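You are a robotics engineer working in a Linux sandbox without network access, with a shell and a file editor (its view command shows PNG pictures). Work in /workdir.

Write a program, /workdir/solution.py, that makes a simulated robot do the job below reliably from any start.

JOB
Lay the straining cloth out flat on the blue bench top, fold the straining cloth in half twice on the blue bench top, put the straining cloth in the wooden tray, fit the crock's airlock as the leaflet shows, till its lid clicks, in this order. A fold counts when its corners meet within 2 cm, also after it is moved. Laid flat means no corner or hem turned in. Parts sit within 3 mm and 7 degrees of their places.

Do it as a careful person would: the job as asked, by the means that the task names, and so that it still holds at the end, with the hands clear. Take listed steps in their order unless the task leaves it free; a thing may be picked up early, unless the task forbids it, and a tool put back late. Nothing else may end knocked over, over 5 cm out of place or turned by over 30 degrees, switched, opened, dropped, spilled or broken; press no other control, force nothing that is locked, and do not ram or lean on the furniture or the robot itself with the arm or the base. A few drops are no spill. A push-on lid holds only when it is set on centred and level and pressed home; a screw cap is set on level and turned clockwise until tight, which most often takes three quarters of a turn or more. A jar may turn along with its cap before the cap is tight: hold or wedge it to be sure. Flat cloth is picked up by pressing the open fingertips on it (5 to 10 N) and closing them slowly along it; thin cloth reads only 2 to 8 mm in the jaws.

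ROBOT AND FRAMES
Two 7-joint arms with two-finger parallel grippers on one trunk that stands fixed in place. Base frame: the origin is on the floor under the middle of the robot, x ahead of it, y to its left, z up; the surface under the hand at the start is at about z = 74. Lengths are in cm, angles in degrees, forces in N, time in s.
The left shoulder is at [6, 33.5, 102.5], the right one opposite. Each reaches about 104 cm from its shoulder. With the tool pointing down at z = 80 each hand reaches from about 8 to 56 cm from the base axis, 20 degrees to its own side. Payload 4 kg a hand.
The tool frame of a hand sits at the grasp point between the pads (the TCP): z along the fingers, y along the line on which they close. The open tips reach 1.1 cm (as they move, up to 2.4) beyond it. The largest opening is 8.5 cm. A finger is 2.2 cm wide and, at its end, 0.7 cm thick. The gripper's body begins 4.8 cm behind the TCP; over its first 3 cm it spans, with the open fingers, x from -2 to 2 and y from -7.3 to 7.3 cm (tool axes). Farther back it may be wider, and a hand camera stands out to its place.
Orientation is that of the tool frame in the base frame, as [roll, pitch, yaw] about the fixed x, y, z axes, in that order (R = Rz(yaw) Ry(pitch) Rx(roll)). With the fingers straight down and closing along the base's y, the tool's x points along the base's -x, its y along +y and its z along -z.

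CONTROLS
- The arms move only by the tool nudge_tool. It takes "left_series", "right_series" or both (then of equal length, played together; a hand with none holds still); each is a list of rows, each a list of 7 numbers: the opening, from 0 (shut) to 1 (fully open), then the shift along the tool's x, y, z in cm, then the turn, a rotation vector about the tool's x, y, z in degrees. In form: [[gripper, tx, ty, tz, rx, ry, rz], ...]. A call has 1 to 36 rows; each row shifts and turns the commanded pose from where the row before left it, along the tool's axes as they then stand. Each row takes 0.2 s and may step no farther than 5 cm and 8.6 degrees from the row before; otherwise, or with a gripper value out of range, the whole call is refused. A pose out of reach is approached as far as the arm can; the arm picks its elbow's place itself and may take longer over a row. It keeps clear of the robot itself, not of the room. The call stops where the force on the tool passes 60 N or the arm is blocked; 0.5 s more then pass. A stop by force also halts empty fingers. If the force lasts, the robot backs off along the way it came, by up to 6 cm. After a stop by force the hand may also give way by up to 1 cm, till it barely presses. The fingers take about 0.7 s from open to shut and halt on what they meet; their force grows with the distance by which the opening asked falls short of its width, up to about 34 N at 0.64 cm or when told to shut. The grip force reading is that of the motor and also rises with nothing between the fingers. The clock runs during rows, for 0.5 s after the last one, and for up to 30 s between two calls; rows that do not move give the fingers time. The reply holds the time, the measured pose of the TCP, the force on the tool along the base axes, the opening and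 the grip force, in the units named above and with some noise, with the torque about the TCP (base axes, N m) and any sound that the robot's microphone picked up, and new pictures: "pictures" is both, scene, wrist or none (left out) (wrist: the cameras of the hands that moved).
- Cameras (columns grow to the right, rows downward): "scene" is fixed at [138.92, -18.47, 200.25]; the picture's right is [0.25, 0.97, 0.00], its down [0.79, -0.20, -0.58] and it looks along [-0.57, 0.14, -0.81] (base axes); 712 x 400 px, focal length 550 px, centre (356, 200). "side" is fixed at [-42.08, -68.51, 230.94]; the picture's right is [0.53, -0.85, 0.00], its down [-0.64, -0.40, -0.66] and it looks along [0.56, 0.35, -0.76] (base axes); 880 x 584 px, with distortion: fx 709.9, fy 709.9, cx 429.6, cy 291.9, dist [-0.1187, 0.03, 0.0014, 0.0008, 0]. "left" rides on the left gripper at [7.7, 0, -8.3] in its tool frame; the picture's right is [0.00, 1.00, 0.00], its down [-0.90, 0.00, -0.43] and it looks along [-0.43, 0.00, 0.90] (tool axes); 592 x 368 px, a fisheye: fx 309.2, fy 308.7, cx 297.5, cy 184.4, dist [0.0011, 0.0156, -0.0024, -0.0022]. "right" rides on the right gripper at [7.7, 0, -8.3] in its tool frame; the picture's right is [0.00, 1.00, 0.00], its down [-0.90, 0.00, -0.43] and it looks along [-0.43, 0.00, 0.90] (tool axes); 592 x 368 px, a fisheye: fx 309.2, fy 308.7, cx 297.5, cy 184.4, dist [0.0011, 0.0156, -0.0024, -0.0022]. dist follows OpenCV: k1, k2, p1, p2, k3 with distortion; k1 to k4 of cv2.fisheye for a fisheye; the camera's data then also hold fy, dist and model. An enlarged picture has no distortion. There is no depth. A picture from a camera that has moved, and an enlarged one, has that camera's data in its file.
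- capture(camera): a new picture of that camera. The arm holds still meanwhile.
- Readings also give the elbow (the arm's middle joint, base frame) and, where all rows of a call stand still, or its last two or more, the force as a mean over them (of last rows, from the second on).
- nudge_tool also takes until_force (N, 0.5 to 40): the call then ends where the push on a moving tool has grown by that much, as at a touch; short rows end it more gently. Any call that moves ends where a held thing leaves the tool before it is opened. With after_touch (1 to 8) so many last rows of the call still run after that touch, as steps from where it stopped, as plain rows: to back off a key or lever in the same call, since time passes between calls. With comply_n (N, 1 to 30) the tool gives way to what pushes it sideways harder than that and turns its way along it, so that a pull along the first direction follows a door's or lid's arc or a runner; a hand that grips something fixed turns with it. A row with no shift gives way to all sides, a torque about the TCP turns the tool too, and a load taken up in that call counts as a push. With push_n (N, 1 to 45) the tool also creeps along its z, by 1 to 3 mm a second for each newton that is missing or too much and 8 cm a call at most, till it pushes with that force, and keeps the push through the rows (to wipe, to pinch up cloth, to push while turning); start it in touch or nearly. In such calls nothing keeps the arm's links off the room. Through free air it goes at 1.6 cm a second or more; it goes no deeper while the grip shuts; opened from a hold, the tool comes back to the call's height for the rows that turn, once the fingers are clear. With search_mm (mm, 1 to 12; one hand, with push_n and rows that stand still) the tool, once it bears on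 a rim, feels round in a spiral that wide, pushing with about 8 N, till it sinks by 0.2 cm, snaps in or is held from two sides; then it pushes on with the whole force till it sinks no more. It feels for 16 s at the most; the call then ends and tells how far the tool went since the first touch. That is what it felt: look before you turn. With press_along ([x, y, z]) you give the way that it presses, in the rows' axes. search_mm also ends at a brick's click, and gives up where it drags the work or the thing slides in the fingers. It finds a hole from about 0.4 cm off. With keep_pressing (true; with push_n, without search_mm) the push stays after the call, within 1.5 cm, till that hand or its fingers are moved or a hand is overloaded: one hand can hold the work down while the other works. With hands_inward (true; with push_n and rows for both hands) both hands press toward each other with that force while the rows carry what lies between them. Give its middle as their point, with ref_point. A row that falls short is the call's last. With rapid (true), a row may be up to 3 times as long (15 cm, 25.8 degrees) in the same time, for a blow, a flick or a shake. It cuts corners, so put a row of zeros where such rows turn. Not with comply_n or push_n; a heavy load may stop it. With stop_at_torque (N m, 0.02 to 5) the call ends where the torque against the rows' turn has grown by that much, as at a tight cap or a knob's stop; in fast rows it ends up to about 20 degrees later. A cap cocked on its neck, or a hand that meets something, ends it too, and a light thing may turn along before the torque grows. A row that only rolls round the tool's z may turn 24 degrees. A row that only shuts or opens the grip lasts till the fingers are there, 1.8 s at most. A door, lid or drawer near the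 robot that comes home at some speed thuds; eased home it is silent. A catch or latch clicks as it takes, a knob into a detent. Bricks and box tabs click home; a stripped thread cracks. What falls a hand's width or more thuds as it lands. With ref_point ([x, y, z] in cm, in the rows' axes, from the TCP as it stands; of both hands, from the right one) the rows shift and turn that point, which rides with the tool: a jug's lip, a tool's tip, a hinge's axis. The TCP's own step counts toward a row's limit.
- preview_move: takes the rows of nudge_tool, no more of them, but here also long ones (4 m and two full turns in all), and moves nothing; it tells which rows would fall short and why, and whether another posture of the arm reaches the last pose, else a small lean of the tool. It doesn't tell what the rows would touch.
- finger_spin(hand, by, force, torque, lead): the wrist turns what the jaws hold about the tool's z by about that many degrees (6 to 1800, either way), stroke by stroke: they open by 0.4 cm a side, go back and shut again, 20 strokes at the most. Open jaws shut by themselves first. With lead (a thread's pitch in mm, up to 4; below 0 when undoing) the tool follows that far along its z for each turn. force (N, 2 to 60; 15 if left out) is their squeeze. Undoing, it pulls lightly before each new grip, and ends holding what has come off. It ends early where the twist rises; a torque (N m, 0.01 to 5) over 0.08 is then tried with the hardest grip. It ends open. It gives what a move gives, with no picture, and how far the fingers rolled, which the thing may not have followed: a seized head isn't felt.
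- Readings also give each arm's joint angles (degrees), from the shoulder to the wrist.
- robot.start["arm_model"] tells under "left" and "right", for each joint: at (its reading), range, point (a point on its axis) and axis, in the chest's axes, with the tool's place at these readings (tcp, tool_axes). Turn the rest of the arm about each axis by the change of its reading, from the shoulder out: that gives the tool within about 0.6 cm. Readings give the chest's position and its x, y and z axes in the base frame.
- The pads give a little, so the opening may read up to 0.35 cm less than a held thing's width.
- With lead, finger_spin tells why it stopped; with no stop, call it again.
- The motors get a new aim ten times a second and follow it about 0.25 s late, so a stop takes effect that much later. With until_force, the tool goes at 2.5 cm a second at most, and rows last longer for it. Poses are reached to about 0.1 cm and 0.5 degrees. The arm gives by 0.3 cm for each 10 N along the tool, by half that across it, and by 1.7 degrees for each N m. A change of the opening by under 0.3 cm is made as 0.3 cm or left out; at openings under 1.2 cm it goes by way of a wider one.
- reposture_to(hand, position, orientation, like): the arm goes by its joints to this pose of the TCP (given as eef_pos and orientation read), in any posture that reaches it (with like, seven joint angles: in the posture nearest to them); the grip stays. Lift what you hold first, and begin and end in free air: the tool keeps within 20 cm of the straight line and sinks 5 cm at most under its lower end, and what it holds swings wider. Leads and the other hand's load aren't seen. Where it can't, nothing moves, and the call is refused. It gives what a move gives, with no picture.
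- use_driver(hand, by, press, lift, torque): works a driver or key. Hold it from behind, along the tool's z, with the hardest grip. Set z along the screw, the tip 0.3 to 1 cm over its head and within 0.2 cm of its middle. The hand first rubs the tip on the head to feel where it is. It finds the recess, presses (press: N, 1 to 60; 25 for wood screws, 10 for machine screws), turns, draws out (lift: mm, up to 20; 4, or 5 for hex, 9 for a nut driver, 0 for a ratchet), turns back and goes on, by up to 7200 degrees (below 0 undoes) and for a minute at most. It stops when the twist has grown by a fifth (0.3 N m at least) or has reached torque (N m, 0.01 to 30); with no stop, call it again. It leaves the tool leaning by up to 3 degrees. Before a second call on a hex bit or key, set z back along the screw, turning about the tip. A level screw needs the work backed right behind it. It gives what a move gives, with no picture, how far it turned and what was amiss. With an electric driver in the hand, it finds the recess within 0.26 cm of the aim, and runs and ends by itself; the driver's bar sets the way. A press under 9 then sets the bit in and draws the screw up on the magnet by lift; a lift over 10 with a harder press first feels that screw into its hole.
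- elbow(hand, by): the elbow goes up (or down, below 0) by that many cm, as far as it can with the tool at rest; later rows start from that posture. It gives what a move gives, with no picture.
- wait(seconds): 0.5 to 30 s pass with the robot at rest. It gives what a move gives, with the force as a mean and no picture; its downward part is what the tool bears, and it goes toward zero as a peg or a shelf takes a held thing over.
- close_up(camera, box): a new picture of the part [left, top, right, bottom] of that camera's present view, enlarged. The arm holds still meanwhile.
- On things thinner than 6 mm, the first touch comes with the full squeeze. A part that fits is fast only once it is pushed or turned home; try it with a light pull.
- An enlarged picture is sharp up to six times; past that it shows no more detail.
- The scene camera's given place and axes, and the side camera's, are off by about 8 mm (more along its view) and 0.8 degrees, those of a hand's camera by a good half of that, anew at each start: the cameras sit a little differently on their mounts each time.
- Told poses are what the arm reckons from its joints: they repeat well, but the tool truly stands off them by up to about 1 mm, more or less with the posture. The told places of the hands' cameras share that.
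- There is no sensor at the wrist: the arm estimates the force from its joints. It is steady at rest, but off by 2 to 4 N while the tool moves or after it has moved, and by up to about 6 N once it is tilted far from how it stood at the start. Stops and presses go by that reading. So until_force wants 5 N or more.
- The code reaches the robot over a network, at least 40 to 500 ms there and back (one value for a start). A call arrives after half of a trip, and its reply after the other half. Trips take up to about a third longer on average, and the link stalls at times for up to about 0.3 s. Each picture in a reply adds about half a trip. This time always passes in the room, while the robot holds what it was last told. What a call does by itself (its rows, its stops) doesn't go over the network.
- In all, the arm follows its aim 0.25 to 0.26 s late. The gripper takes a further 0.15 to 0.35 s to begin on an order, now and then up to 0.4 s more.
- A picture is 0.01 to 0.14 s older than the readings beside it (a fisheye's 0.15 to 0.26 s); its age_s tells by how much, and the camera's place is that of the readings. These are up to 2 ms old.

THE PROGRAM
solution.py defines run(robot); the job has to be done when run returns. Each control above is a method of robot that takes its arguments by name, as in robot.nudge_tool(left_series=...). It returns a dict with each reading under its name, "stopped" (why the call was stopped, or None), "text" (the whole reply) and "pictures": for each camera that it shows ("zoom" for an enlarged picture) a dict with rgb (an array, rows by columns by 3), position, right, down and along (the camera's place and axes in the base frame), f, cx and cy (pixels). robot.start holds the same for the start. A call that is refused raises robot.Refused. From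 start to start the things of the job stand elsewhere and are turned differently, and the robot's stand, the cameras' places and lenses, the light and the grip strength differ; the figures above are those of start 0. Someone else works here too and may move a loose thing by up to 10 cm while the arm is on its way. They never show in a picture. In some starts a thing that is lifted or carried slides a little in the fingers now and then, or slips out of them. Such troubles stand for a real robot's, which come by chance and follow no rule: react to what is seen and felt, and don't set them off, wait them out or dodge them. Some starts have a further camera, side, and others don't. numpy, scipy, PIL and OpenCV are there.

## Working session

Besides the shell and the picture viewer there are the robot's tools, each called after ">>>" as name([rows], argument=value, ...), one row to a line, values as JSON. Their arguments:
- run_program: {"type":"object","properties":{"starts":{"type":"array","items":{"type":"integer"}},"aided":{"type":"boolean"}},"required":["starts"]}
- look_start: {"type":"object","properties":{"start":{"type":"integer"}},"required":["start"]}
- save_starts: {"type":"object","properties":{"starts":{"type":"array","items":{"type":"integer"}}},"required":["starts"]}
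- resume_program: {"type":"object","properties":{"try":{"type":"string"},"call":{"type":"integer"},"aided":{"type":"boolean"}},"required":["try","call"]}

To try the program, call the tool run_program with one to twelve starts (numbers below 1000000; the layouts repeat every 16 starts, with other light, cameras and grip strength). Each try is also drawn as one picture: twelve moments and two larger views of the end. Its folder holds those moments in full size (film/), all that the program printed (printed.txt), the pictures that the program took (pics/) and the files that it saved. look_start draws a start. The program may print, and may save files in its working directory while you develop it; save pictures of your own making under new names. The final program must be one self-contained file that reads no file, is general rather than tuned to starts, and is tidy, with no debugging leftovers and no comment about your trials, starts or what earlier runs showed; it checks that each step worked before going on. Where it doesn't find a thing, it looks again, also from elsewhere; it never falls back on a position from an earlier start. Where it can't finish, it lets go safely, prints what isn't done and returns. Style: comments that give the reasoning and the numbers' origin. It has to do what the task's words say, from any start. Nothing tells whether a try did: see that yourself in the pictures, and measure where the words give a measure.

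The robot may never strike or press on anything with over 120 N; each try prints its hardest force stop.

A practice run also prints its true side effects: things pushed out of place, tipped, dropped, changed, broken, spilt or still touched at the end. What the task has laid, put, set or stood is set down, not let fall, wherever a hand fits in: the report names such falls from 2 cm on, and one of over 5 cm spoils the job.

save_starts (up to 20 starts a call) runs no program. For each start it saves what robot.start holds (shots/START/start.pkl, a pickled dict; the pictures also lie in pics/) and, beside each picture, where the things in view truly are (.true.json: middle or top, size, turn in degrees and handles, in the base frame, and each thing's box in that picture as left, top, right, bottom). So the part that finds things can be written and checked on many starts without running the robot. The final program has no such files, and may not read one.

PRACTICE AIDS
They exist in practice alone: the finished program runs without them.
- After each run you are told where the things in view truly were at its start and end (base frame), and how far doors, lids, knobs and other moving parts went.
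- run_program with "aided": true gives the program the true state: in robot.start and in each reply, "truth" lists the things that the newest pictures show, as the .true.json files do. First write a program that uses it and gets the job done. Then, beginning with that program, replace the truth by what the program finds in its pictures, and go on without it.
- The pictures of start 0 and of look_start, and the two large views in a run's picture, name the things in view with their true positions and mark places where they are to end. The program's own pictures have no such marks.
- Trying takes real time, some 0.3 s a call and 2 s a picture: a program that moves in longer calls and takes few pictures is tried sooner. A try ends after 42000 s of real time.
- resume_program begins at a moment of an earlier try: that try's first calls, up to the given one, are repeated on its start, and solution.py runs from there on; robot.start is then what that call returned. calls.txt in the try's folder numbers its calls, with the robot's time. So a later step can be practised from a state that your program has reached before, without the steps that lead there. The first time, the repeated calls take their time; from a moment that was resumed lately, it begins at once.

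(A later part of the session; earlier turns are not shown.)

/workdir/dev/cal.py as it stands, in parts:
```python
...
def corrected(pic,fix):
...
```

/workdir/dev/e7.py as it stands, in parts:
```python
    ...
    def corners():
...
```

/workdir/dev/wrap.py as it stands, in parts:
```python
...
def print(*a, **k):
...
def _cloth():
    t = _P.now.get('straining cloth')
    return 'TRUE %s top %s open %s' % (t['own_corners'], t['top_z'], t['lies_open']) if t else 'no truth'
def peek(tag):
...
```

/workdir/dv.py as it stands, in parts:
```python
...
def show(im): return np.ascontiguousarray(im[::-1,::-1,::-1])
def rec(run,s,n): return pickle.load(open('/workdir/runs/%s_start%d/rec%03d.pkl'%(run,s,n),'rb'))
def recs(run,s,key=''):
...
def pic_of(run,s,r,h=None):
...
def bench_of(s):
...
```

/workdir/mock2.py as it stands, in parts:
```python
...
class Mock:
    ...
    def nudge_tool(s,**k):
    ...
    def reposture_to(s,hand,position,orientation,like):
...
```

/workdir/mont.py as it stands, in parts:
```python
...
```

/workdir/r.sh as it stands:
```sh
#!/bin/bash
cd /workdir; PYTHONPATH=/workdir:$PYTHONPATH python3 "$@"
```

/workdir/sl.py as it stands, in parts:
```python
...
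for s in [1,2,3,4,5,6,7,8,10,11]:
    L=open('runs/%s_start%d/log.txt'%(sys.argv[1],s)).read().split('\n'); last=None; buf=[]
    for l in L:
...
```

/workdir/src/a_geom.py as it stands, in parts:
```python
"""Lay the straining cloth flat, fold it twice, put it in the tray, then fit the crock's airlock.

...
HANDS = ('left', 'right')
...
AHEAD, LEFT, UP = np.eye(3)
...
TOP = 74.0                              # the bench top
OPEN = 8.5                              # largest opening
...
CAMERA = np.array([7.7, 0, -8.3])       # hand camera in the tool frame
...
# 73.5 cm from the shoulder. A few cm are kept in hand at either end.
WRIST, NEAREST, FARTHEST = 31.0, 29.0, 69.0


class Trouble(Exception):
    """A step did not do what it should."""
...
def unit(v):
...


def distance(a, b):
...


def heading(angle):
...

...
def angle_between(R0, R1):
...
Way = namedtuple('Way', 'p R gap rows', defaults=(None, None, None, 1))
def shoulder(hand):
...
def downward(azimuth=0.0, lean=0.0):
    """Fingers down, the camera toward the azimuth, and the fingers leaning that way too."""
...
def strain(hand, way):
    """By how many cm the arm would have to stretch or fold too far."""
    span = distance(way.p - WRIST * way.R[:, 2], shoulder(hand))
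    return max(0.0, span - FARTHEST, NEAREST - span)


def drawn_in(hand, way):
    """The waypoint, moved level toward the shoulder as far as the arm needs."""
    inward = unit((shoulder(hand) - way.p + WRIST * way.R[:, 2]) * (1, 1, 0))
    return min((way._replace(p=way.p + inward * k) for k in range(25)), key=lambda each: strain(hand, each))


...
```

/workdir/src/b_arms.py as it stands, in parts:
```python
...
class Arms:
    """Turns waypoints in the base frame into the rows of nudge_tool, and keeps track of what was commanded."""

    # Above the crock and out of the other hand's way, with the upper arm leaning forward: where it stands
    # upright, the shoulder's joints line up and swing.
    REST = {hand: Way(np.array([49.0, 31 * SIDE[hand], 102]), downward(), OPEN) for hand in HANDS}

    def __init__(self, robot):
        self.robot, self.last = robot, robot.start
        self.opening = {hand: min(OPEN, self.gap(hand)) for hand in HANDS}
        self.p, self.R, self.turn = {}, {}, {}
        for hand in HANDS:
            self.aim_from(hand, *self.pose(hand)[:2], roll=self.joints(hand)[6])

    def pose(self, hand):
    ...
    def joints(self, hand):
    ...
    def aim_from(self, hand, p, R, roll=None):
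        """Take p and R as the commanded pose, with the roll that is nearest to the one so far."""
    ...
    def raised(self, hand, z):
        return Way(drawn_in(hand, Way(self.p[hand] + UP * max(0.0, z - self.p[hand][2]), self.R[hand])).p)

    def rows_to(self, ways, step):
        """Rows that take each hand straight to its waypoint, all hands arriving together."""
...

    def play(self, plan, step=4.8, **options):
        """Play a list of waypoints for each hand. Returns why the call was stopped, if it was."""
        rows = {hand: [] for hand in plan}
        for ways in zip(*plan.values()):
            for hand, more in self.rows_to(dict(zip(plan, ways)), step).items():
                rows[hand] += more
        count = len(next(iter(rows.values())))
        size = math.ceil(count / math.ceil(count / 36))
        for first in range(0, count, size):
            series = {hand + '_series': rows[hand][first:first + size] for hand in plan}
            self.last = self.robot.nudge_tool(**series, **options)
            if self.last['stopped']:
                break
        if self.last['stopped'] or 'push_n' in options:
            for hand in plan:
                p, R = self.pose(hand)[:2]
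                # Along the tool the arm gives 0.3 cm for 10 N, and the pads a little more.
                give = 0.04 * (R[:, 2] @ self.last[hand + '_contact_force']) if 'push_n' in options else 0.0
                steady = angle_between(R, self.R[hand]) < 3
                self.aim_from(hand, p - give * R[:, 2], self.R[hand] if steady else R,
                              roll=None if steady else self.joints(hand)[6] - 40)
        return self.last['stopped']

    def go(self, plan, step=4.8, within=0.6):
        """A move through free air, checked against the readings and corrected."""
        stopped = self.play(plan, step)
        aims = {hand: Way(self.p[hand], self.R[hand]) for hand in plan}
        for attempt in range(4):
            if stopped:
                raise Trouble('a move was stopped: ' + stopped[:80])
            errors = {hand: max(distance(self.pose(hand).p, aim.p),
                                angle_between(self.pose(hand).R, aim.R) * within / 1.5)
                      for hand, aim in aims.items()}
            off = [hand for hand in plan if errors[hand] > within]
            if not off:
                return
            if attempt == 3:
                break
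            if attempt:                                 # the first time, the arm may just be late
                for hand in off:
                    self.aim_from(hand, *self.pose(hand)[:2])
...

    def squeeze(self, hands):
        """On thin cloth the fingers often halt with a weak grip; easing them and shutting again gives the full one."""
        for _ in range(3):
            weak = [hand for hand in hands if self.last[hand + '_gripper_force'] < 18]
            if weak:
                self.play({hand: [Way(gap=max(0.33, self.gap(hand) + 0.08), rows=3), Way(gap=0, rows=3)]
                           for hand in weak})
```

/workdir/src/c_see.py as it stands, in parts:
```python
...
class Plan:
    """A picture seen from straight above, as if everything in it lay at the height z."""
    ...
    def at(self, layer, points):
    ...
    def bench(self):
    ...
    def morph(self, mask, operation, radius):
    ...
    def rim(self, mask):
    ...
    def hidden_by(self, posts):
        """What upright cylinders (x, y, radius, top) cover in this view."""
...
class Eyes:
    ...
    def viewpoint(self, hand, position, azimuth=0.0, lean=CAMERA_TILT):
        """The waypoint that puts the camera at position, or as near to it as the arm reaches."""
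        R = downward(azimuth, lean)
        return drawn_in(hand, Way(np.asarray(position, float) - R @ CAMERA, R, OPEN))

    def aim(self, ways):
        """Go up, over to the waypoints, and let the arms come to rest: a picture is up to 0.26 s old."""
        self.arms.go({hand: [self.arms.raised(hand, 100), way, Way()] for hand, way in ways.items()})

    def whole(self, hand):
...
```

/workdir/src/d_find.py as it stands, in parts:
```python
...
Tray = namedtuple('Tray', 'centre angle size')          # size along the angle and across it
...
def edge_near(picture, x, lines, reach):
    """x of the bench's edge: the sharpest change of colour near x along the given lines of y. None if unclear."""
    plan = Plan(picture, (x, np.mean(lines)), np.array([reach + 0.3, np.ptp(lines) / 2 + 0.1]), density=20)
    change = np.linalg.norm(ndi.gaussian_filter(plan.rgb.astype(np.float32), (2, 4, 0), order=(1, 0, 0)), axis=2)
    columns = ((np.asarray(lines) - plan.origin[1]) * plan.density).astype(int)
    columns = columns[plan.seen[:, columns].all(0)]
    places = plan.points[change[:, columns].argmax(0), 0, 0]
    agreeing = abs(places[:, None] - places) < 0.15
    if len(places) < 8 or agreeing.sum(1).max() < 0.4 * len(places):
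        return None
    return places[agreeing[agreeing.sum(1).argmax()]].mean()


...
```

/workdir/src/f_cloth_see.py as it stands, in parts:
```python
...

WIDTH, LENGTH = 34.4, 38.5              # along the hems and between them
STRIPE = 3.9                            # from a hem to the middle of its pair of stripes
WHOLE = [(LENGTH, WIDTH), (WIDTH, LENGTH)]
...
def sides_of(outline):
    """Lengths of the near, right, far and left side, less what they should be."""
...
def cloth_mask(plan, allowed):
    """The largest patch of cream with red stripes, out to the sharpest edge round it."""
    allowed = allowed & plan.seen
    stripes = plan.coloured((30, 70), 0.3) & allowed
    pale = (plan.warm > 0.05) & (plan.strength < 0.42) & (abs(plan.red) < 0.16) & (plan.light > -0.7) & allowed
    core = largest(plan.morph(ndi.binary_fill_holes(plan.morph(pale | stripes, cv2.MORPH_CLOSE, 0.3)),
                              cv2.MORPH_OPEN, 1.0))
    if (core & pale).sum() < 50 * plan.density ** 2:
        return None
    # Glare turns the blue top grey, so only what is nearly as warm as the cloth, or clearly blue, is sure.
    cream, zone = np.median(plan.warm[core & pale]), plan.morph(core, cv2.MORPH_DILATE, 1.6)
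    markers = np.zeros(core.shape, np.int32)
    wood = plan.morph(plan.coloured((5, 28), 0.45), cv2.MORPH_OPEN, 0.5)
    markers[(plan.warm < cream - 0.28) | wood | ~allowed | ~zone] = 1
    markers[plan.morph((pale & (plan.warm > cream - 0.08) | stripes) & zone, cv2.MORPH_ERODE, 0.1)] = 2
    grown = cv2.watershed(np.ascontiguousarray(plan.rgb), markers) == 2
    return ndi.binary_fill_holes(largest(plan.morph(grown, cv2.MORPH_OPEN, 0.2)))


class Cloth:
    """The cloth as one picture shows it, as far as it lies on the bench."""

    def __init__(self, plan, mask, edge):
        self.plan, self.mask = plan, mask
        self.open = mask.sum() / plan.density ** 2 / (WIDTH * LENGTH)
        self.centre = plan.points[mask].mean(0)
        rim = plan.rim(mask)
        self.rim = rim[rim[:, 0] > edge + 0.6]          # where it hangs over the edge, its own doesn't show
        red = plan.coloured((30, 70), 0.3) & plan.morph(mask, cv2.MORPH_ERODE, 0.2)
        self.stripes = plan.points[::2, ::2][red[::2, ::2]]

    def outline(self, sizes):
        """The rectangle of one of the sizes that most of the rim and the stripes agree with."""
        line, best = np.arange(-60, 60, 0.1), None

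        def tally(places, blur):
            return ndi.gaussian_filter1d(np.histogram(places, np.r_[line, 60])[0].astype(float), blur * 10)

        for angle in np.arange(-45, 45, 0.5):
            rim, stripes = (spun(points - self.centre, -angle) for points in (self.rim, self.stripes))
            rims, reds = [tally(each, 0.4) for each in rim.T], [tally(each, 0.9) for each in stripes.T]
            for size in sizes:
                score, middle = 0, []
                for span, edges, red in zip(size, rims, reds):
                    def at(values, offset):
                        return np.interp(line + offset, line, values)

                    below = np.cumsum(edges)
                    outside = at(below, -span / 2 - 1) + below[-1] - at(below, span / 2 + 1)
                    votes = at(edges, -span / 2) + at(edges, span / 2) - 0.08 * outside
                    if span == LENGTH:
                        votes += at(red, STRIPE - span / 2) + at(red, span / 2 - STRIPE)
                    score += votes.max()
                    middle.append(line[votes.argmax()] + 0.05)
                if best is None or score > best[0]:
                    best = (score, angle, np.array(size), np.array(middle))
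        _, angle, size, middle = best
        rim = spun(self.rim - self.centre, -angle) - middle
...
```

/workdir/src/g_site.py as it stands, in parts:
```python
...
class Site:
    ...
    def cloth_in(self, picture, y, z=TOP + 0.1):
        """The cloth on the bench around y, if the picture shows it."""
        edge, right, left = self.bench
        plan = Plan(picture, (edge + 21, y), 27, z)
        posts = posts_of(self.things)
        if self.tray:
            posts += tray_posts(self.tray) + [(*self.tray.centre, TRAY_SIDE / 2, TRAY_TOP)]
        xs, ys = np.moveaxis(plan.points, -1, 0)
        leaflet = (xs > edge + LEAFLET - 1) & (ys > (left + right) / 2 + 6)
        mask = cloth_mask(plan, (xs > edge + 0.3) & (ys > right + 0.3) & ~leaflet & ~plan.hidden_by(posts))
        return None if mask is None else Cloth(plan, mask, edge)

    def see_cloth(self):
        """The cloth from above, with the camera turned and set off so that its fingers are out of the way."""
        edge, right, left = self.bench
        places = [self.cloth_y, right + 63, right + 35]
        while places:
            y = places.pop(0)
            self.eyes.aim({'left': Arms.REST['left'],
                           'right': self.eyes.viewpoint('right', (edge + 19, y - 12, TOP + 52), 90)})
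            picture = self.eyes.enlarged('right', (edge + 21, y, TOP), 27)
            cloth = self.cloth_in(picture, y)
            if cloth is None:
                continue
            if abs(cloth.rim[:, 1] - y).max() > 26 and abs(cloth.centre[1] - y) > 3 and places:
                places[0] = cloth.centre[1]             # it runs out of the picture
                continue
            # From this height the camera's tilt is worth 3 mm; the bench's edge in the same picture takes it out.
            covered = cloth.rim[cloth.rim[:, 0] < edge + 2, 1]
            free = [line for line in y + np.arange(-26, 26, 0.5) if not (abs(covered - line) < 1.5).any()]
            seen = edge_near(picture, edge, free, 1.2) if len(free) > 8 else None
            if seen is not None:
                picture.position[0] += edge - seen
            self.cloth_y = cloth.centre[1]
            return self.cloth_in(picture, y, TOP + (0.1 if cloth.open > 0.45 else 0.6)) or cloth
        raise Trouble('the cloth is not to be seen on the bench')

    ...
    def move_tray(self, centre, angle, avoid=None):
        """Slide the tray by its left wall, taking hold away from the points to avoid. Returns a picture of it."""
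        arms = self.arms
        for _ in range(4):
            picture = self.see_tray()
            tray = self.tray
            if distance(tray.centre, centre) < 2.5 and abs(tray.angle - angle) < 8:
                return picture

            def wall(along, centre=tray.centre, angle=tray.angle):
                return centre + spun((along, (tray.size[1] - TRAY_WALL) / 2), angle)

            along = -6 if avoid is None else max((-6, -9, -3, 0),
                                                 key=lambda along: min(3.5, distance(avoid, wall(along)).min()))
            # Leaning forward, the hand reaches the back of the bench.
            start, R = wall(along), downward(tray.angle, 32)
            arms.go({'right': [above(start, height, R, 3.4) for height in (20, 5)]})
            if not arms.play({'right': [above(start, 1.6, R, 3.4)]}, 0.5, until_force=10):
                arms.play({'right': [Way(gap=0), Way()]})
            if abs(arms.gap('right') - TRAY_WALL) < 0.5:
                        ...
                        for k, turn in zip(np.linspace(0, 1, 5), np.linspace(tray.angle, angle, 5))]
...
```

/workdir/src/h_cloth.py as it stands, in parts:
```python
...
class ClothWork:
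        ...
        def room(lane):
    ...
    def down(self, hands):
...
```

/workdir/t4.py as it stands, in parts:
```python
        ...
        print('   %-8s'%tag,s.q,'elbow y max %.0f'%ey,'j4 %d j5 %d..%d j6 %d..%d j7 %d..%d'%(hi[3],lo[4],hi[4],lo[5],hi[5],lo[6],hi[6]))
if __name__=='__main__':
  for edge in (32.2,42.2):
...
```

```bash
cd /workdir; for s in 2 3 10; do grep -h -A0 "PEEK faced\|PEEK down\|PEEK slid" runs/015_start$s/log.txt | cut -c1-170; grep "let_go_of_faces<face_pass<open\|face_pass<open_further<lay_flat\|take_corners" runs/015_start$s/log.txt | grep " t[0-9]" | cut -c1-215; echo; done; cat > t5.py <<'E'
from dv import *
ims=[]
for s,n,pts in ((2,75,[(78,-8),(78,-41),(39,-40)]),(4,119,[(75,-2),(74,-35)]),(3,73,[(77.5,-37),(78,1.7)]),(10,64,[(75.5,0.4),(77,-34)]),(4,85,[(77.6,-35),(77.8,-1)])):
    pic=pic_of('015',s,rec('015',s,n),'right')
    for p in pts: ims.append(cv2.putText(show(Plan(pic,p,5,74.1,28).rgb),'%d:%d'%(s,n),(3,14),0,0.5,(0,0,255),1))
ims.append(ims[0]*0)
cv2.imwrite('v/a.png',np.vstack([np.hstack(ims[k:k+4]) for k in (0,4,8)]))
E
./r.sh t5.py
```

```text
PEEK slid TRUE [[67.2, -6.7, 75.5], [72.2, -36.9, 75.9], [35.5, -39.4, 71.7], [35.2, -8.6, 73.3]] top 76.8 open 0.82
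--
PEEK faced TRUE [[66.6, -6.4, 75.8], [72.2, -36.7, 75.9], [35.8, -38.3, 74.8], [35.1, -8.3, 73.5]] top 76.9 open 0.83
--
PEEK down TRUE [[39.1, -6.8, 74.4], [38.8, -40.3, 74.1], [75.3, -38.7, 76.6], [77.5, -9.0, 75.3]] top 77.4 open 0.94
--
PEEK slid TRUE [[35.5, -7.1, 72.6], [35.6, -40.3, 72.5], [73.9, -40.8, 74.4], [74.2, -8.8, 75.8]] top 75.8 open 0.95
--
PEEK faced TRUE [[34.9, -6.8, 75.2], [35.9, -40.7, 75.2], [73.8, -40.8, 74.4], [74.2, -8.8, 75.8]] top 75.8 open 0.97
--
PEEK down TRUE [[75.7, -7.1, 77.6], [75.1, -38.9, 77.2], [38.5, -39.3, 74.1], [38.5, -5.5, 74.1]] top 77.6 open 0.98
  #64 t150.6 take_corners<face_pass<open_further | l p[34.4, -1.6, 74.4] F[-3, 0, 4] g6.51/0 J[-36, 108, -60, 132, -3, -24, 31] | r p[34.3, -41.6, 74.5] F[0, 1, 2] g6.55/0 J[-56, 70, 0, 101, -39, 75, 83]
  #65 t154.7 take_corners<face_pass<open_further | l p[35.4, -4.6, 74.9] F[-3, -4, 3] g0.17/43 J[-30, 108, -63, 130, -3, -26, 29] | r p[35.4, -38.7, 75.0] F[1, 2, 0] g0.21/42 J[-54, 69, -2, 105, -41, 72, 83]
  #67 t158.1 face_pass<open_further<lay_flat | l p[39.4, -5.7, 97.9] F[-2, -1, 1] g0.17/42 J[-20, 46, -56, 116, -60, 29, -50] | r p[39.4, -39.6, 98.0] F[0, 3, 0] g0.17/42 J[-29, 43, 22, 94, -42, 108, -17]
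  #68 t161.8 face_pass<open_further<lay_flat | l p[34.2, -5.9, 90.0] F[-2, -2, 1] g0.17/42 J[-22, 66, -70, 126, -79, 0, -20] | r p[34.2, -39.5, 90.0] F[0, 3, 2] g0.17/42 J[-42, 44, 6, 105, -33, 88, -14]
  #69 t167.7 face_pass<open_further<lay_flat | l p[75.4, -6.6, 77.2] F[-3, -1, 2] g0.17/42 J[26, 71, 18, 45, -56, 54, -143] | r p[75.6, -38.8, 77.1] F[0, 3, 0] g0.17/43 J[-13, 72, 20, 43, -54, 78, -114]
  #71 t171.4 let_go_of_faces<face_pass<open_further | l p[74.8, -4.0, 91.4] F[0, 1, 2] g1.95/0 J[25, 59, 20, 44, -50, 65, -150] | r p[74.8, -41.3, 91.4] F[0, 2, 2] g1.95/0 J[-14, 60, 22, 43, -53, 86, -116]
  #81 t197.4 take_corners<face_pass<open_further | l p[34.4, -3.4, 74.4] F[-4, 1, 3] g6.55/0 J[-2, 79, -23, 132, -124, 58, 130] | r p[34.4, -43.4, 74.4] F[1, 1, 0] g6.49/0 J[-59, 70, -2, 98, -36, 76, 80]
  #82 t201.5 take_corners<face_pass<open_further | l p[35.4, -6.6, 75.3] F[-3, -4, 4] g0.21/42 J[2, 77, -25, 130, -128, 57, 128] | r p[35.4, -40.2, 75.0] F[0, 5, -1] g0.23/6 J[-56, 69, -4, 102, -38, 73, 81]
  #83 t204.0 squeeze<take_corners<face_pass | r p[35.4, -40.3, 75.0] F[0, 3, 0] g0.17/43 J[-57, 69, -4, 102, -38, 73, 81]
  #85 t208.1 face_pass<open_further<lay_flat | l p[39.2, -5.8, 98.0] F[-4, -2, 1] g0.17/42 J[-1, 34, -25, 117, -78, 50, -37] | r p[39.4, -39.4, 98.1] F[0, 6, -1] g0.17/42 J[-30, 42, 20, 94, -42, 107, -18]
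  #86 t211.6 face_pass<open_further<lay_flat | l p[34.1, -5.8, 90.2] F[-3, -3, 4] g0.17/42 J[3, 41, -25, 127, -94, 42, -15] | r p[34.3, -39.3, 90.1] F[0, 6, 0] g0.17/42 J[-42, 45, 7, 105, -34, 88, -14]
  #87 t217.5 face_pass<open_further<lay_flat | l p[75.4, -6.8, 77.7] F[-3, -3, 5] g0.21/42 J[28, 71, 24, 46, -62, 56, -141] | r p[75.6, -38.5, 77.2] F[-1, 5, -1] g0.17/42 J[-12, 72, 21, 42, -54, 78, -114]
  #89 t221.9 let_go_of_faces<face_pass<open_further | l p[74.8, -4.0, 91.5] F[-2, 1, 1] g1.99/0 J[27, 60, 27, 45, -56, 67, -148] | r p[74.9, -41.3, 91.4] F[1, -1, -1] g1.95/0 J[-15, 60, 21, 42, -52, 86, -116]

PEEK slid TRUE [[38.7, -33.6, 74.6], [59.3, -34.5, 74.6], [72.5, -21.2, 74.1], [50.8, -6.3, 74.7]] top 77.7 open 0.6
--
PEEK slid TRUE [[59.2, -35.9, 74.5], [35.1, -36.1, 72.5], [34.9, 2.4, 72.3], [53.0, -1.8, 76.7]] top 77.3 open 0.77
--
PEEK faced TRUE [[59.2, -35.9, 74.5], [34.4, -36.3, 75.0], [34.3, 2.8, 75.3], [53.0, -1.7, 76.7]] top 77.3 open 0.77
--
PEEK down TRUE [[43.3, -36.8, 74.1], [76.0, -36.1, 77.2], [76.2, 0.3, 78.1], [43.5, 1.8, 74.1]] top 78.1 open 0.98
--
PEEK slid TRUE [[34.6, -36.2, 73.3], [68.7, -39.5, 74.4], [72.5, -0.6, 74.2], [37.9, 2.1, 74.1]] top 74.8 open 0.99
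--
PEEK slid TRUE [[34.7, -36.5, 72.4], [68.4, -37.8, 74.4], [69.8, 1.3, 74.2], [35.1, 2.2, 74.0]] top 74.8 open 0.98
  #62 t163.1 take_corners<face_pass<open_further | l p[34.4, 5.1, 74.4] F[0, 3, 0] g6.54/0 J[-20, 80, -21, 134, -108, 50, 130] | r p[34.3, -39.1, 74.3] F[-1, -1, 2] g6.47/0 J[-82, 81, -40, 104, -3, 57, 47]
  #63 t167.3 take_corners<face_pass<open_further | l p[35.5, 2.2, 75.1] F[0, 2, 1] g0.21/22 J[-16, 78, -24, 133, -114, 50, 129] | r p[35.4, -36.2, 74.9] F[0, -1, 2] g0.21/22 J[-80, 81, -42, 107, -4, 52, 45]
  #65 t171.2 face_pass<open_further<lay_flat | l p[39.4, 1.0, 98.0] F[0, 0, -2] g0.21/22 J[3, 31, -6, 119, -74, 65, -34] | r p[39.3, -37.0, 97.8] F[0, 0, 0] g0.21/23 J[-57, 43, -25, 97, -29, 89, -39]
  #66 t174.7 face_pass<open_further<lay_flat | l p[34.2, 0.9, 90.0] F[-1, -1, 0] g0.21/23 J[4, 37, -7, 131, -85, 56, -14] | r p[34.1, -37.0, 89.9] F[0, 0, 1] g0.21/22 J[-60, 47, -23, 108, -24, 76, -31]
  #67 t180.5 face_pass<open_further<lay_flat | l p[75.6, 0.2, 77.1] F[-1, 0, 3] g0.21/22 J[19, 71, 17, 45, -54, 60, -141] | r p[75.6, -36.3, 77.0] F[0, 2, 2] g0.21/23 J[-17, 72, 0, 42, -34, 73, -123]
  #69 t184.1 let_go_of_faces<face_pass<open_further | l p[75.1, 2.7, 91.4] F[1, 2, 0] g1.99/0 J[18, 60, 19, 42, -49, 72, -149] | r p[74.8, -38.8, 91.3] F[0, 0, 0] g1.99/0 J[-19, 60, 0, 43, -34, 80, -125]

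PEEK slid TRUE [[69.3, -2.4, 75.0], [58.9, -34.1, 74.2], [35.3, -35.8, 73.2], [36.3, -1.9, 73.9]] top 76.8 open 0.82
--
PEEK faced TRUE [[69.3, -2.5, 75.0], [58.8, -34.1, 74.2], [35.1, -36.1, 75.3], [36.3, -1.5, 75.1]] top 76.8 open 0.82
--
PEEK down TRUE [[36.3, -1.9, 74.2], [37.9, -36.3, 74.1], [75.5, -32.7, 78.0], [74.2, -0.3, 76.5]] top 78.0 open 0.99
--
PEEK slid TRUE [[62.5, -8.9, 77.7], [48.7, -9.8, 74.7], [35.2, -18.2, 73.5], [44.9, -32.5, 75.8]] top 78.6 open 0.45
  #53 t129.0 take_corners<face_pass<open_further | l p[34.3, 1.2, 74.4] F[-1, -2, 0] g6.51/0 J[-39, 102, -54, 133, 14, -20, 15] | r p[34.3, -38.5, 74.4] F[0, -4, -2] g6.55/0 J[-52, 70, 2, 106, -43, 73, 89]
  #54 t133.3 take_corners<face_pass<open_further | l p[35.3, -1.8, 75.0] F[-1, -7, 0] g0.15/32 J[-33, 102, -57, 132, 11, -24, 13] | r p[35.4, -35.4, 75.0] F[0, 1, -4] g0.15/32 J[-50, 68, 1, 109, -47, 70, 89]
  #56 t136.5 face_pass<open_further<lay_flat | l p[39.2, 0.0, 98.0] F[-2, -7, 0] g0.15/32 J[-32, 50, -63, 118, -46, 29, -58] | r p[39.2, -33.3, 98.0] F[-1, 2, -3] g0.15/32 J[-22, 40, 24, 103, -46, 103, -17]
  #57 t140.0 face_pass<open_further<lay_flat | l p[34.0, -0.1, 90.1] F[0, -8, 2] g0.15/33 J[-31, 61, -66, 129, -50, 9, -45] | r p[34.1, -33.2, 90.1] F[0, 1, -3] g0.15/33 J[-28, 43, 18, 114, -42, 87, -8]
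  #58 t146.0 face_pass<open_further<lay_flat | l p[75.5, -0.8, 77.1] F[-1, -5, 2] g0.15/33 J[16, 71, 3, 44, -40, 56, -146] | r p[75.6, -32.2, 77.3] F[1, 2, 0] g0.15/32 J[-4, 73, 32, 42, -63, 82, -118]
  #60 t149.6 let_go_of_faces<face_pass<open_further | l p[74.8, 1.8, 91.4] F[-1, -2, 1] g1.96/0 J[14, 58, 5, 46, -38, 64, -150] | r p[74.9, -34.9, 91.5] F[0, -2, -1] g1.96/0 J[-6, 61, 33, 43, -61, 90, -120]
```

View /workdir/v/a.png

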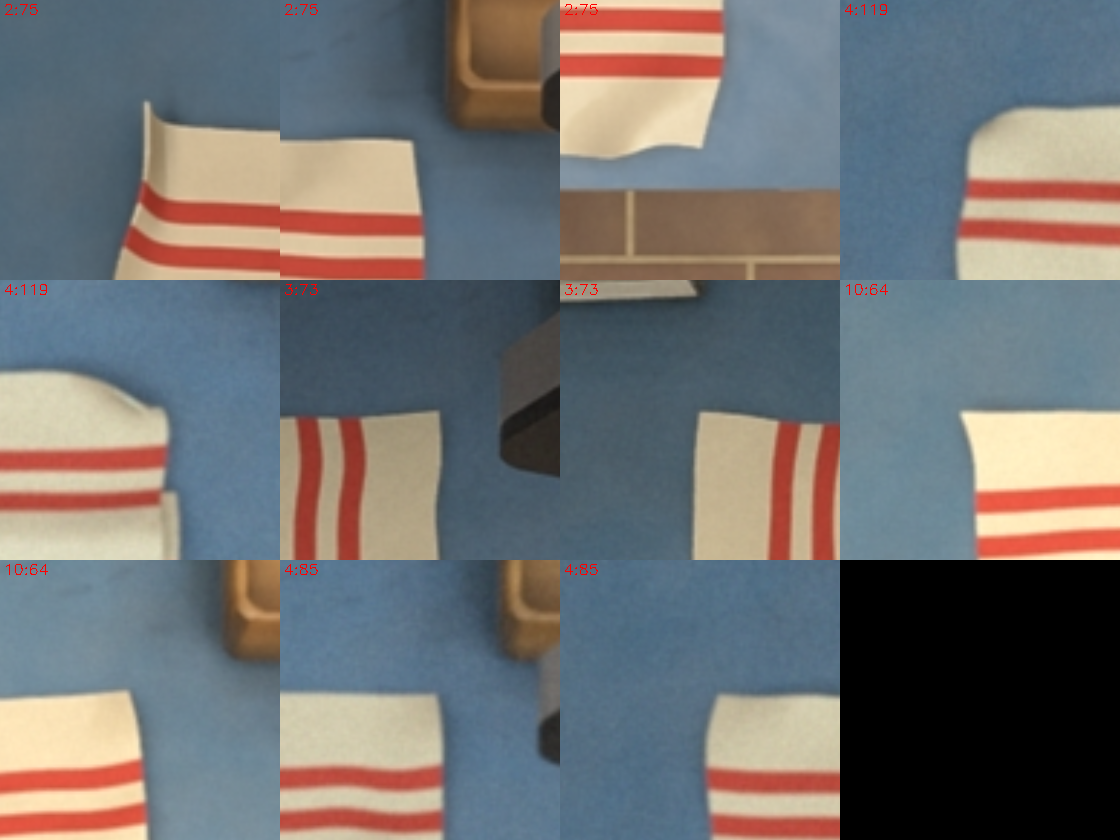

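```bash
cd /workdir; cp -r src src_015; python3 - <<'E'
import re
def sub(f,a,b):
    s=open(f).read(); assert s.count(a)==1,(f,a,s.count(a)); open(f,'w').write(s.replace(a,b))
f='src/a_geom.py'
sub(f,'''WRIST, NEAREST, FARTHEST = 31.0, 29.0, 69.0
''','''WRIST, NEAREST, FARTHEST = 31.0, 29.0, 69.0
UPPER_ARM, FOREARM = 42.0, 31.4
''')
sub(f,'''    """By how many cm the arm would have to stretch or fold too far."""
    span = distance(way.p - WRIST * way.R[:, 2], shoulder(hand))
    return max(0.0, span - FARTHEST, NEAREST - span)


def drawn_in(hand, way):
    """The waypoint, moved level toward the shoulder as far as the arm needs."""
    inward = unit((shoulder(hand) - way.p + WRIST * way.R[:, 2]) * (1, 1, 0))
    return min((way._replace(p=way.p + inward * k) for k in range(25)), key=lambda each: strain(hand, each))
''','''    """By about how many cm the arm would have to stretch or fold too far, or bring the wrist in too near.

    The upper arm has to lean forward by 8 degrees: where it stands upright, the shoulder's joints line up and swing.
    """
    reach = way.p - WRIST * way.R[:, 2] - shoulder(hand)
    span = np.linalg.norm(reach)
    lean = math.acos(reach[2] / span) - math.acos(min(1, (UPPER_ARM ** 2 + span ** 2 - FOREARM ** 2)
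                                                      / (2 * UPPER_ARM * span)))
    return max(0.0, span - FARTHEST, NEAREST - span, (math.radians(8) - lean) * UPPER_ARM)


def eased(hand, way):
    """The waypoint, moved level toward the shoulder or away from it as far as the arm needs."""
    inward = unit((shoulder(hand) - way.p + WRIST * way.R[:, 2]) * (1, 1, 0))
    return min((way._replace(p=way.p + inward * k) for k in sorted(range(-10, 25), key=abs)),
               key=lambda each: strain(hand, each))
''')
f='src/b_arms.py'
sub(f,'''    # Above the crock and out of the other hand's way, with the upper arm leaning forward: where it stands
    # upright, the shoulder's joints line up and swing.
''','''    # Above the crock and out of the other hand's way.
''')
sub(f,'''        return Way(drawn_in(hand, Way(self.p[hand] + UP * max(0.0, z - self.p[hand][2]), self.R[hand])).p)
''','''        rise = z - self.p[hand][2]
        return Way(eased(hand, Way(self.p[hand] + rise * UP, self.R[hand])).p) if rise > 0 else None
''')
s=open(f).read()
i=s.index('    def play('); j=s.index('    def squeeze(')
s=s[:i]+'''    def play(self, plan, step=4.8, **options):
        """Play a list of waypoints for each hand. Returns why the move ended early, if it did."""
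        rows = {hand: [] for hand in plan}
        for ways in zip(*plan.values()):
            if any(ways):
                for hand, more in self.rows_to({hand: way or Way() for hand, way in zip(plan, ways)}, step).items():
                    rows[hand] += more
        count = len(next(iter(rows.values())))
        size = math.ceil(count / math.ceil(count / 36))
        for first in range(0, count, size):
            series = {hand + '_series': rows[hand][first:first + size] for hand in plan}
            self.last = self.robot.nudge_tool(**series, **options)
            stopped = self.last['stopped'] or ('out of reach' if 'out of reach' in self.last['text'] else None)
            if stopped:
                break
        if stopped or 'push_n' in options:
            for hand in plan:
                p, R = self.pose(hand)[:2]
                # Along the tool the arm gives 0.3 cm for 10 N, and the pads a little more.
                give = 0.04 * (R[:, 2] @ self.last[hand + '_contact_force']) if 'push_n' in options else 0.0
                steady = angle_between(R, self.R[hand]) < 3
                self.aim_from(hand, p - give * R[:, 2], self.R[hand] if steady else R,
                              roll=None if steady else self.joints(hand)[6] - 40)
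        return stopped

    def go(self, plan, step=4.8, within=0.6):
        """A move through free air, checked against the readings and corrected."""
        stopped = self.play(plan, step)
        aims = {hand: Way(self.p[hand], self.R[hand]) for hand in plan}
        for attempt in range(4):
            if stopped:
                raise Trouble('a move was stopped: ' + stopped[:80])
            errors = {hand: max(distance(self.pose(hand).p, aim.p),
                                angle_between(self.pose(hand).R, aim.R) * within / 1.5)
                      for hand, aim in aims.items()}
            off = [hand for hand in plan if errors[hand] > within]
            if not off:
                return
            if attempt == 3 or attempt and max(errors.values()) > 3:
                break
            if attempt:                                 # the first time, the arm may just be late
                for hand in off:
                    self.aim_from(hand, *self.pose(hand)[:2])
            stopped = self.play({hand: [aims[hand]] for hand in off}, min(step, 3))
        for hand in off:
            self.aim_from(hand, *self.pose(hand)[:2])
        if max(errors.values()) > 1.5:
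            raise Trouble('the %s hand did not get where it should' % off[0])

    def lift_elbow(self, hand, beyond):
        """Elbows drift down and out, toward the wall, as the hands turn. The third joint tells how far."""
        if abs(self.joints(hand)[2]) > beyond:
            try:
                self.last = self.robot.elbow(hand=hand, by=30)
            except self.robot.Refused:
                pass

    def flipped(self, hand):
        """Whether shoulder or wrist have gone over into a posture with less room."""
        q = self.joints(hand)
        return q[1] < 0 or q[5] < 0 or abs(q[2]) > 70

    def rest(self, hands=HANDS):
        """Up and back to the resting place, with the elbow up and the wrist bent down."""
        def way_home(hand):
            return [self.raised(hand, 98), self.REST[hand]]

        if self.play({hand: way_home(hand) for hand in hands}):
            for hand in hands:
                self.play({hand: way_home(hand)})
        for hand in hands:
            rest = self.REST[hand]
            if self.flipped(hand) or distance(self.pose(hand).p, rest.p) > 3:
                orientation = Rot.from_matrix(rest.R).as_euler('xyz', degrees=True).tolist()
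                self.last = self.robot.reposture_to(hand=hand, position=rest.p.tolist(), orientation=orientation,
                                                    like=[0, 20, 0, 85, 0, 75, 0])
                self.aim_from(hand, *self.pose(hand)[:2], roll=0)
            self.lift_elbow(hand, 35)

'''+s[j:]
open(f,'w').write(s)
f='src/c_see.py'
sub(f,'''        """The waypoint that puts the camera at position, or as near to it as the arm reaches."""
        R = downward(azimuth, lean)
        return drawn_in(hand, Way(np.asarray(position, float) - R @ CAMERA, R, OPEN))
''','''        """The waypoint that puts the camera at position. Where it stays short of that, it leans toward there."""
        R = downward(azimuth, lean)
        camera = eased(hand, Way(position - R @ CAMERA, R)).p + R @ CAMERA
        short = (position - camera)[:2] @ heading(azimuth)
        R = downward(azimuth, lean + math.degrees(math.atan2(short, camera[2] - TOP)))
        return eased(hand, Way(camera - R @ CAMERA, R, OPEN))
''')
sub(f,'''        self.arms.go({hand: [self.arms.raised(hand, 100), way, Way()] for hand, way in ways.items()})
''','''        arms = self.arms
        for last_go in (False, True):
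            try:
                arms.go({hand: [arms.raised(hand, 100), way, Way()] for hand, way in ways.items()})
                if last_go or not any(map(arms.flipped, ways)):
                    return
            except Trouble:
                if last_go:
                    raise
            arms.rest(list(ways))
''')
f='src/d_find.py'
sub(f,"np.ptp(lines) / 2 + 0.1]), density=20)","np.ptp(lines) / 2 + 0.5]), density=20)")
f='src/f_cloth_see.py'
sub(f,"WIDTH, LENGTH = 34.4, 38.5 ","WIDTH, LENGTH = 34.4, 39.0 ")
sub(f,'''    pale = (plan.warm > 0.05) & (plan.strength < 0.42) & (abs(plan.red) < 0.16) & (plan.light > -0.7) & allowed
''','''    burnt = plan.rgb[..., :2].min(2) > 243              # in a bright picture the cream turns white
    pale = (plan.warm > 0.05) & (plan.strength < 0.42) & (abs(plan.red) < 0.16) & (plan.light > -0.7) | burnt
    pale = plan.morph(pale & allowed, cv2.MORPH_OPEN, 0.3)      # without the joints of the floor
''')
sub(f,'''    cream, zone = np.median(plan.warm[core & pale]), plan.morph(core, cv2.MORPH_DILATE, 1.6)
''','''    cream, zone = np.percentile(plan.warm[core & pale], 60), plan.morph(core, cv2.MORPH_DILATE, 1.6)
''')
sub(f,"(pale & (plan.warm > cream - 0.08) | stripes)","(pale & ((plan.warm > cream - 0.09) | burnt) | stripes)")
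sub(f,'''    """The cloth as one picture shows it, as far as it lies on the bench."""

    def __init__(self, plan, mask, edge):
''','''    """The cloth as one picture shows it."""

    def __init__(self, plan, mask):
''')
sub(f,'''        rim = plan.rim(mask)
        self.rim = rim[rim[:, 0] > edge + 0.6]          # where it hangs over the edge, its own doesn't show
''','''        self.rim = plan.rim(mask)
''')
sub(f,'''        """The rectangle of one of the sizes that most of the rim and the stripes agree with."""
''','''        """The rectangle of one of the sizes that most of the rim and the stripes agree with.

        The far side counts for less: it is the one that was held last, and may be turned in.
        """
''')
sub(f,"for span, edges, red in zip(size, rims, reds):","for span, edges, red, trust in zip(size, rims, reds, (0.5, 1)):")
sub(f,"votes = at(edges, -span / 2) + at(edges, span / 2) - 0.08 * outside","votes = at(edges, -span / 2) + trust * at(edges, span / 2) - 0.08 * outside")
f='src/g_site.py'
sub(f,'''        mask = cloth_mask(plan, (xs > edge + 0.3) & (ys > right + 0.3) & ~leaflet & ~plan.hidden_by(posts))
        return None if mask is None else Cloth(plan, mask, edge)
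''','''        mask = cloth_mask(plan, (xs > edge - 4.5) & (ys > right + 0.3) & ~leaflet & ~plan.hidden_by(posts))
        return None if mask is None else Cloth(plan, mask)
''')
sub(f,'''            covered = cloth.rim[cloth.rim[:, 0] < edge + 2, 1]
            free = [line for line in y + np.arange(-26, 26, 0.5) if not (abs(covered - line) < 1.5).any()]
''','''            covered = cloth.plan.points[cloth.mask & (cloth.plan.points[..., 0] < edge + 2), 1]
            free = [line for line in y + np.arange(-26, 26, 0.5) if not (abs(covered - line) < 1.5).any()]
''')
E
sed -i 's/drawn_in(/eased(/' src/h_cloth.py; grep -n "drawn_in\|straighten" src/*.py
cat > t6.py <<'E'
from dv import *
import re,ast
np.set_printoptions(precision=1,suppress=True,linewidth=200)
class S(Site):
    def __init__(s): pass
def look(run,s,r):
    log=open('runs/%s_start%d/log.txt'%(run,s)).read(); m=re.search(r'Bench\(edge=(?:np.float64\()?([\d.]+)',log)
    site=S(); b=bench_of(s); site.bench=b._replace(edge=float(m.group(1))); site.things={}; site.tray=Tray(np.array([b.edge+55,b.right+12.8]),0,np.array([26.5,26.5]))
    pic=pic_of(run,s,r,'right'); t=r['truth'].get('straining cloth'); y=np.mean(t['own_corners'],0)[1]; edge=site.bench.edge
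    cloth=site.cloth_in(pic,y)
    covered = cloth.plan.points[cloth.mask & (cloth.plan.points[..., 0] < edge + 2), 1]
    free = [line for line in y + np.arange(-26, 26, 0.5) if not (abs(covered - line) < 1.5).any()]
    seen = edge_near(pic, edge, free, 1.2) if len(free) > 8 else None
    if seen is not None: pic.position[0]+=edge-seen
    return site.cloth_in(pic,y,TOP+(0.1 if cloth.open>0.45 else 0.6)),t,seen and edge-seen,site
def draw(cloth,o,tag):
    P=cloth.plan; im=P.rgb.copy(); px=lambda p: tuple(((p - P.origin) * P.density).astype(int)[::-1].tolist())
    for p in cloth.rim[::3]: cv2.circle(im, px(p), 2, (0, 0, 0), -1)
    for k in range(4 if o else 0): cv2.line(im, px(o.corners[k]), px(o.corners[k - 1]), (0, 255, 0), 2)
    return cv2.putText(cv2.resize(show(im),(240,240),interpolation=cv2.INTER_AREA),tag,(2,12),0,0.45,(0,0,255),1)
if __name__=='__main__':
    ims=[]
    for s,n in [(1,-1),(2,-1),(3,80),(3,-1),(4,85),(4,92),(4,99),(4,106),(7,61),(7,-1),(8,-1),(8,54),(8,69),(6,67),(10,33),(10,64),(10,78),(10,94),(10,158),(11,-1),(2,75),(3,73),(5,33),(6,122),(3,19)]:
        r=recs('015',s,'see_cloth')[-1] if n<0 else rec('015',s,n); c,t,d,site=look('015',s,r); o=c.outline(WHOLE) if c.open>0.5 else None
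        T=np.array(t['own_corners'])
        print(s,r['n'],'open %.2f/%.2f'%(c.open,t['lies_open']),'edge %.1f corr'%site.bench.edge,d and round(d,2),o and (o.gaps,sides_of(o),[ (T[distance(T[:,:2],k).argmin()]-np.r_[k,74]).round(1).tolist() for k in o.corners]))
        ims.append(draw(c,o,'%d:%d'%(s,r['n'])))
    cv2.imwrite('v/a.png',np.vstack([np.hstack(ims[k:k+5]) for k in range(0,25,5)]))
E
./r.sh t6.py
```

```text
1 59 open 0.79/0.88 edge 32.2 corr -0.28 (array([3.8, 5.4, 4.3, 3.1]), array([0., 0., 0., 0.]), [[-0.5, -0.5, 0.1], [1.2, -0.2, 0.1], [-8.6, -0.2, 0.1], [-4.2, -4.5, 1.2]])
2 93 open 0.90/0.99 edge 37.3 corr 0.18 (array([3.9, 4. , 0.7, 0.2]), array([-0. ,  0.1, -0.1, -0.2]), [[-0.6, -0.6, 0.1], [-0.3, -0.0, 0.1], [-1.0, 0.5, 1.6], [-0.1, -0.5, 0.1]])Traceback (most recent call last):
  File "/workdir/t6.py", line 24, in <module>
    r=recs('015',s,'see_cloth')[-1] if n<0 else rec('015',s,n); c,t,d,site=look('015',s,r); o=c.outline(WHOLE) if c.open>0.5 else None
                                                                           ~~~~^^^^^^^^^^^
  File "/workdir/t6.py", line 13, in look
    seen = edge_near(pic, edge, free, 1.2) if len(free) > 8 else None
           ~~~~~~~~~^^^^^^^^^^^^^^^^^^^^^^
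  File "/workdir/src/d_find.py", line 45, in edge_near
    columns = columns[plan.seen[:, columns].all(0)]
                      ~~~~~~~~~^^^^^^^^^^^^
IndexError: index 1068 is out of bounds for axis 1 with size 1050
```

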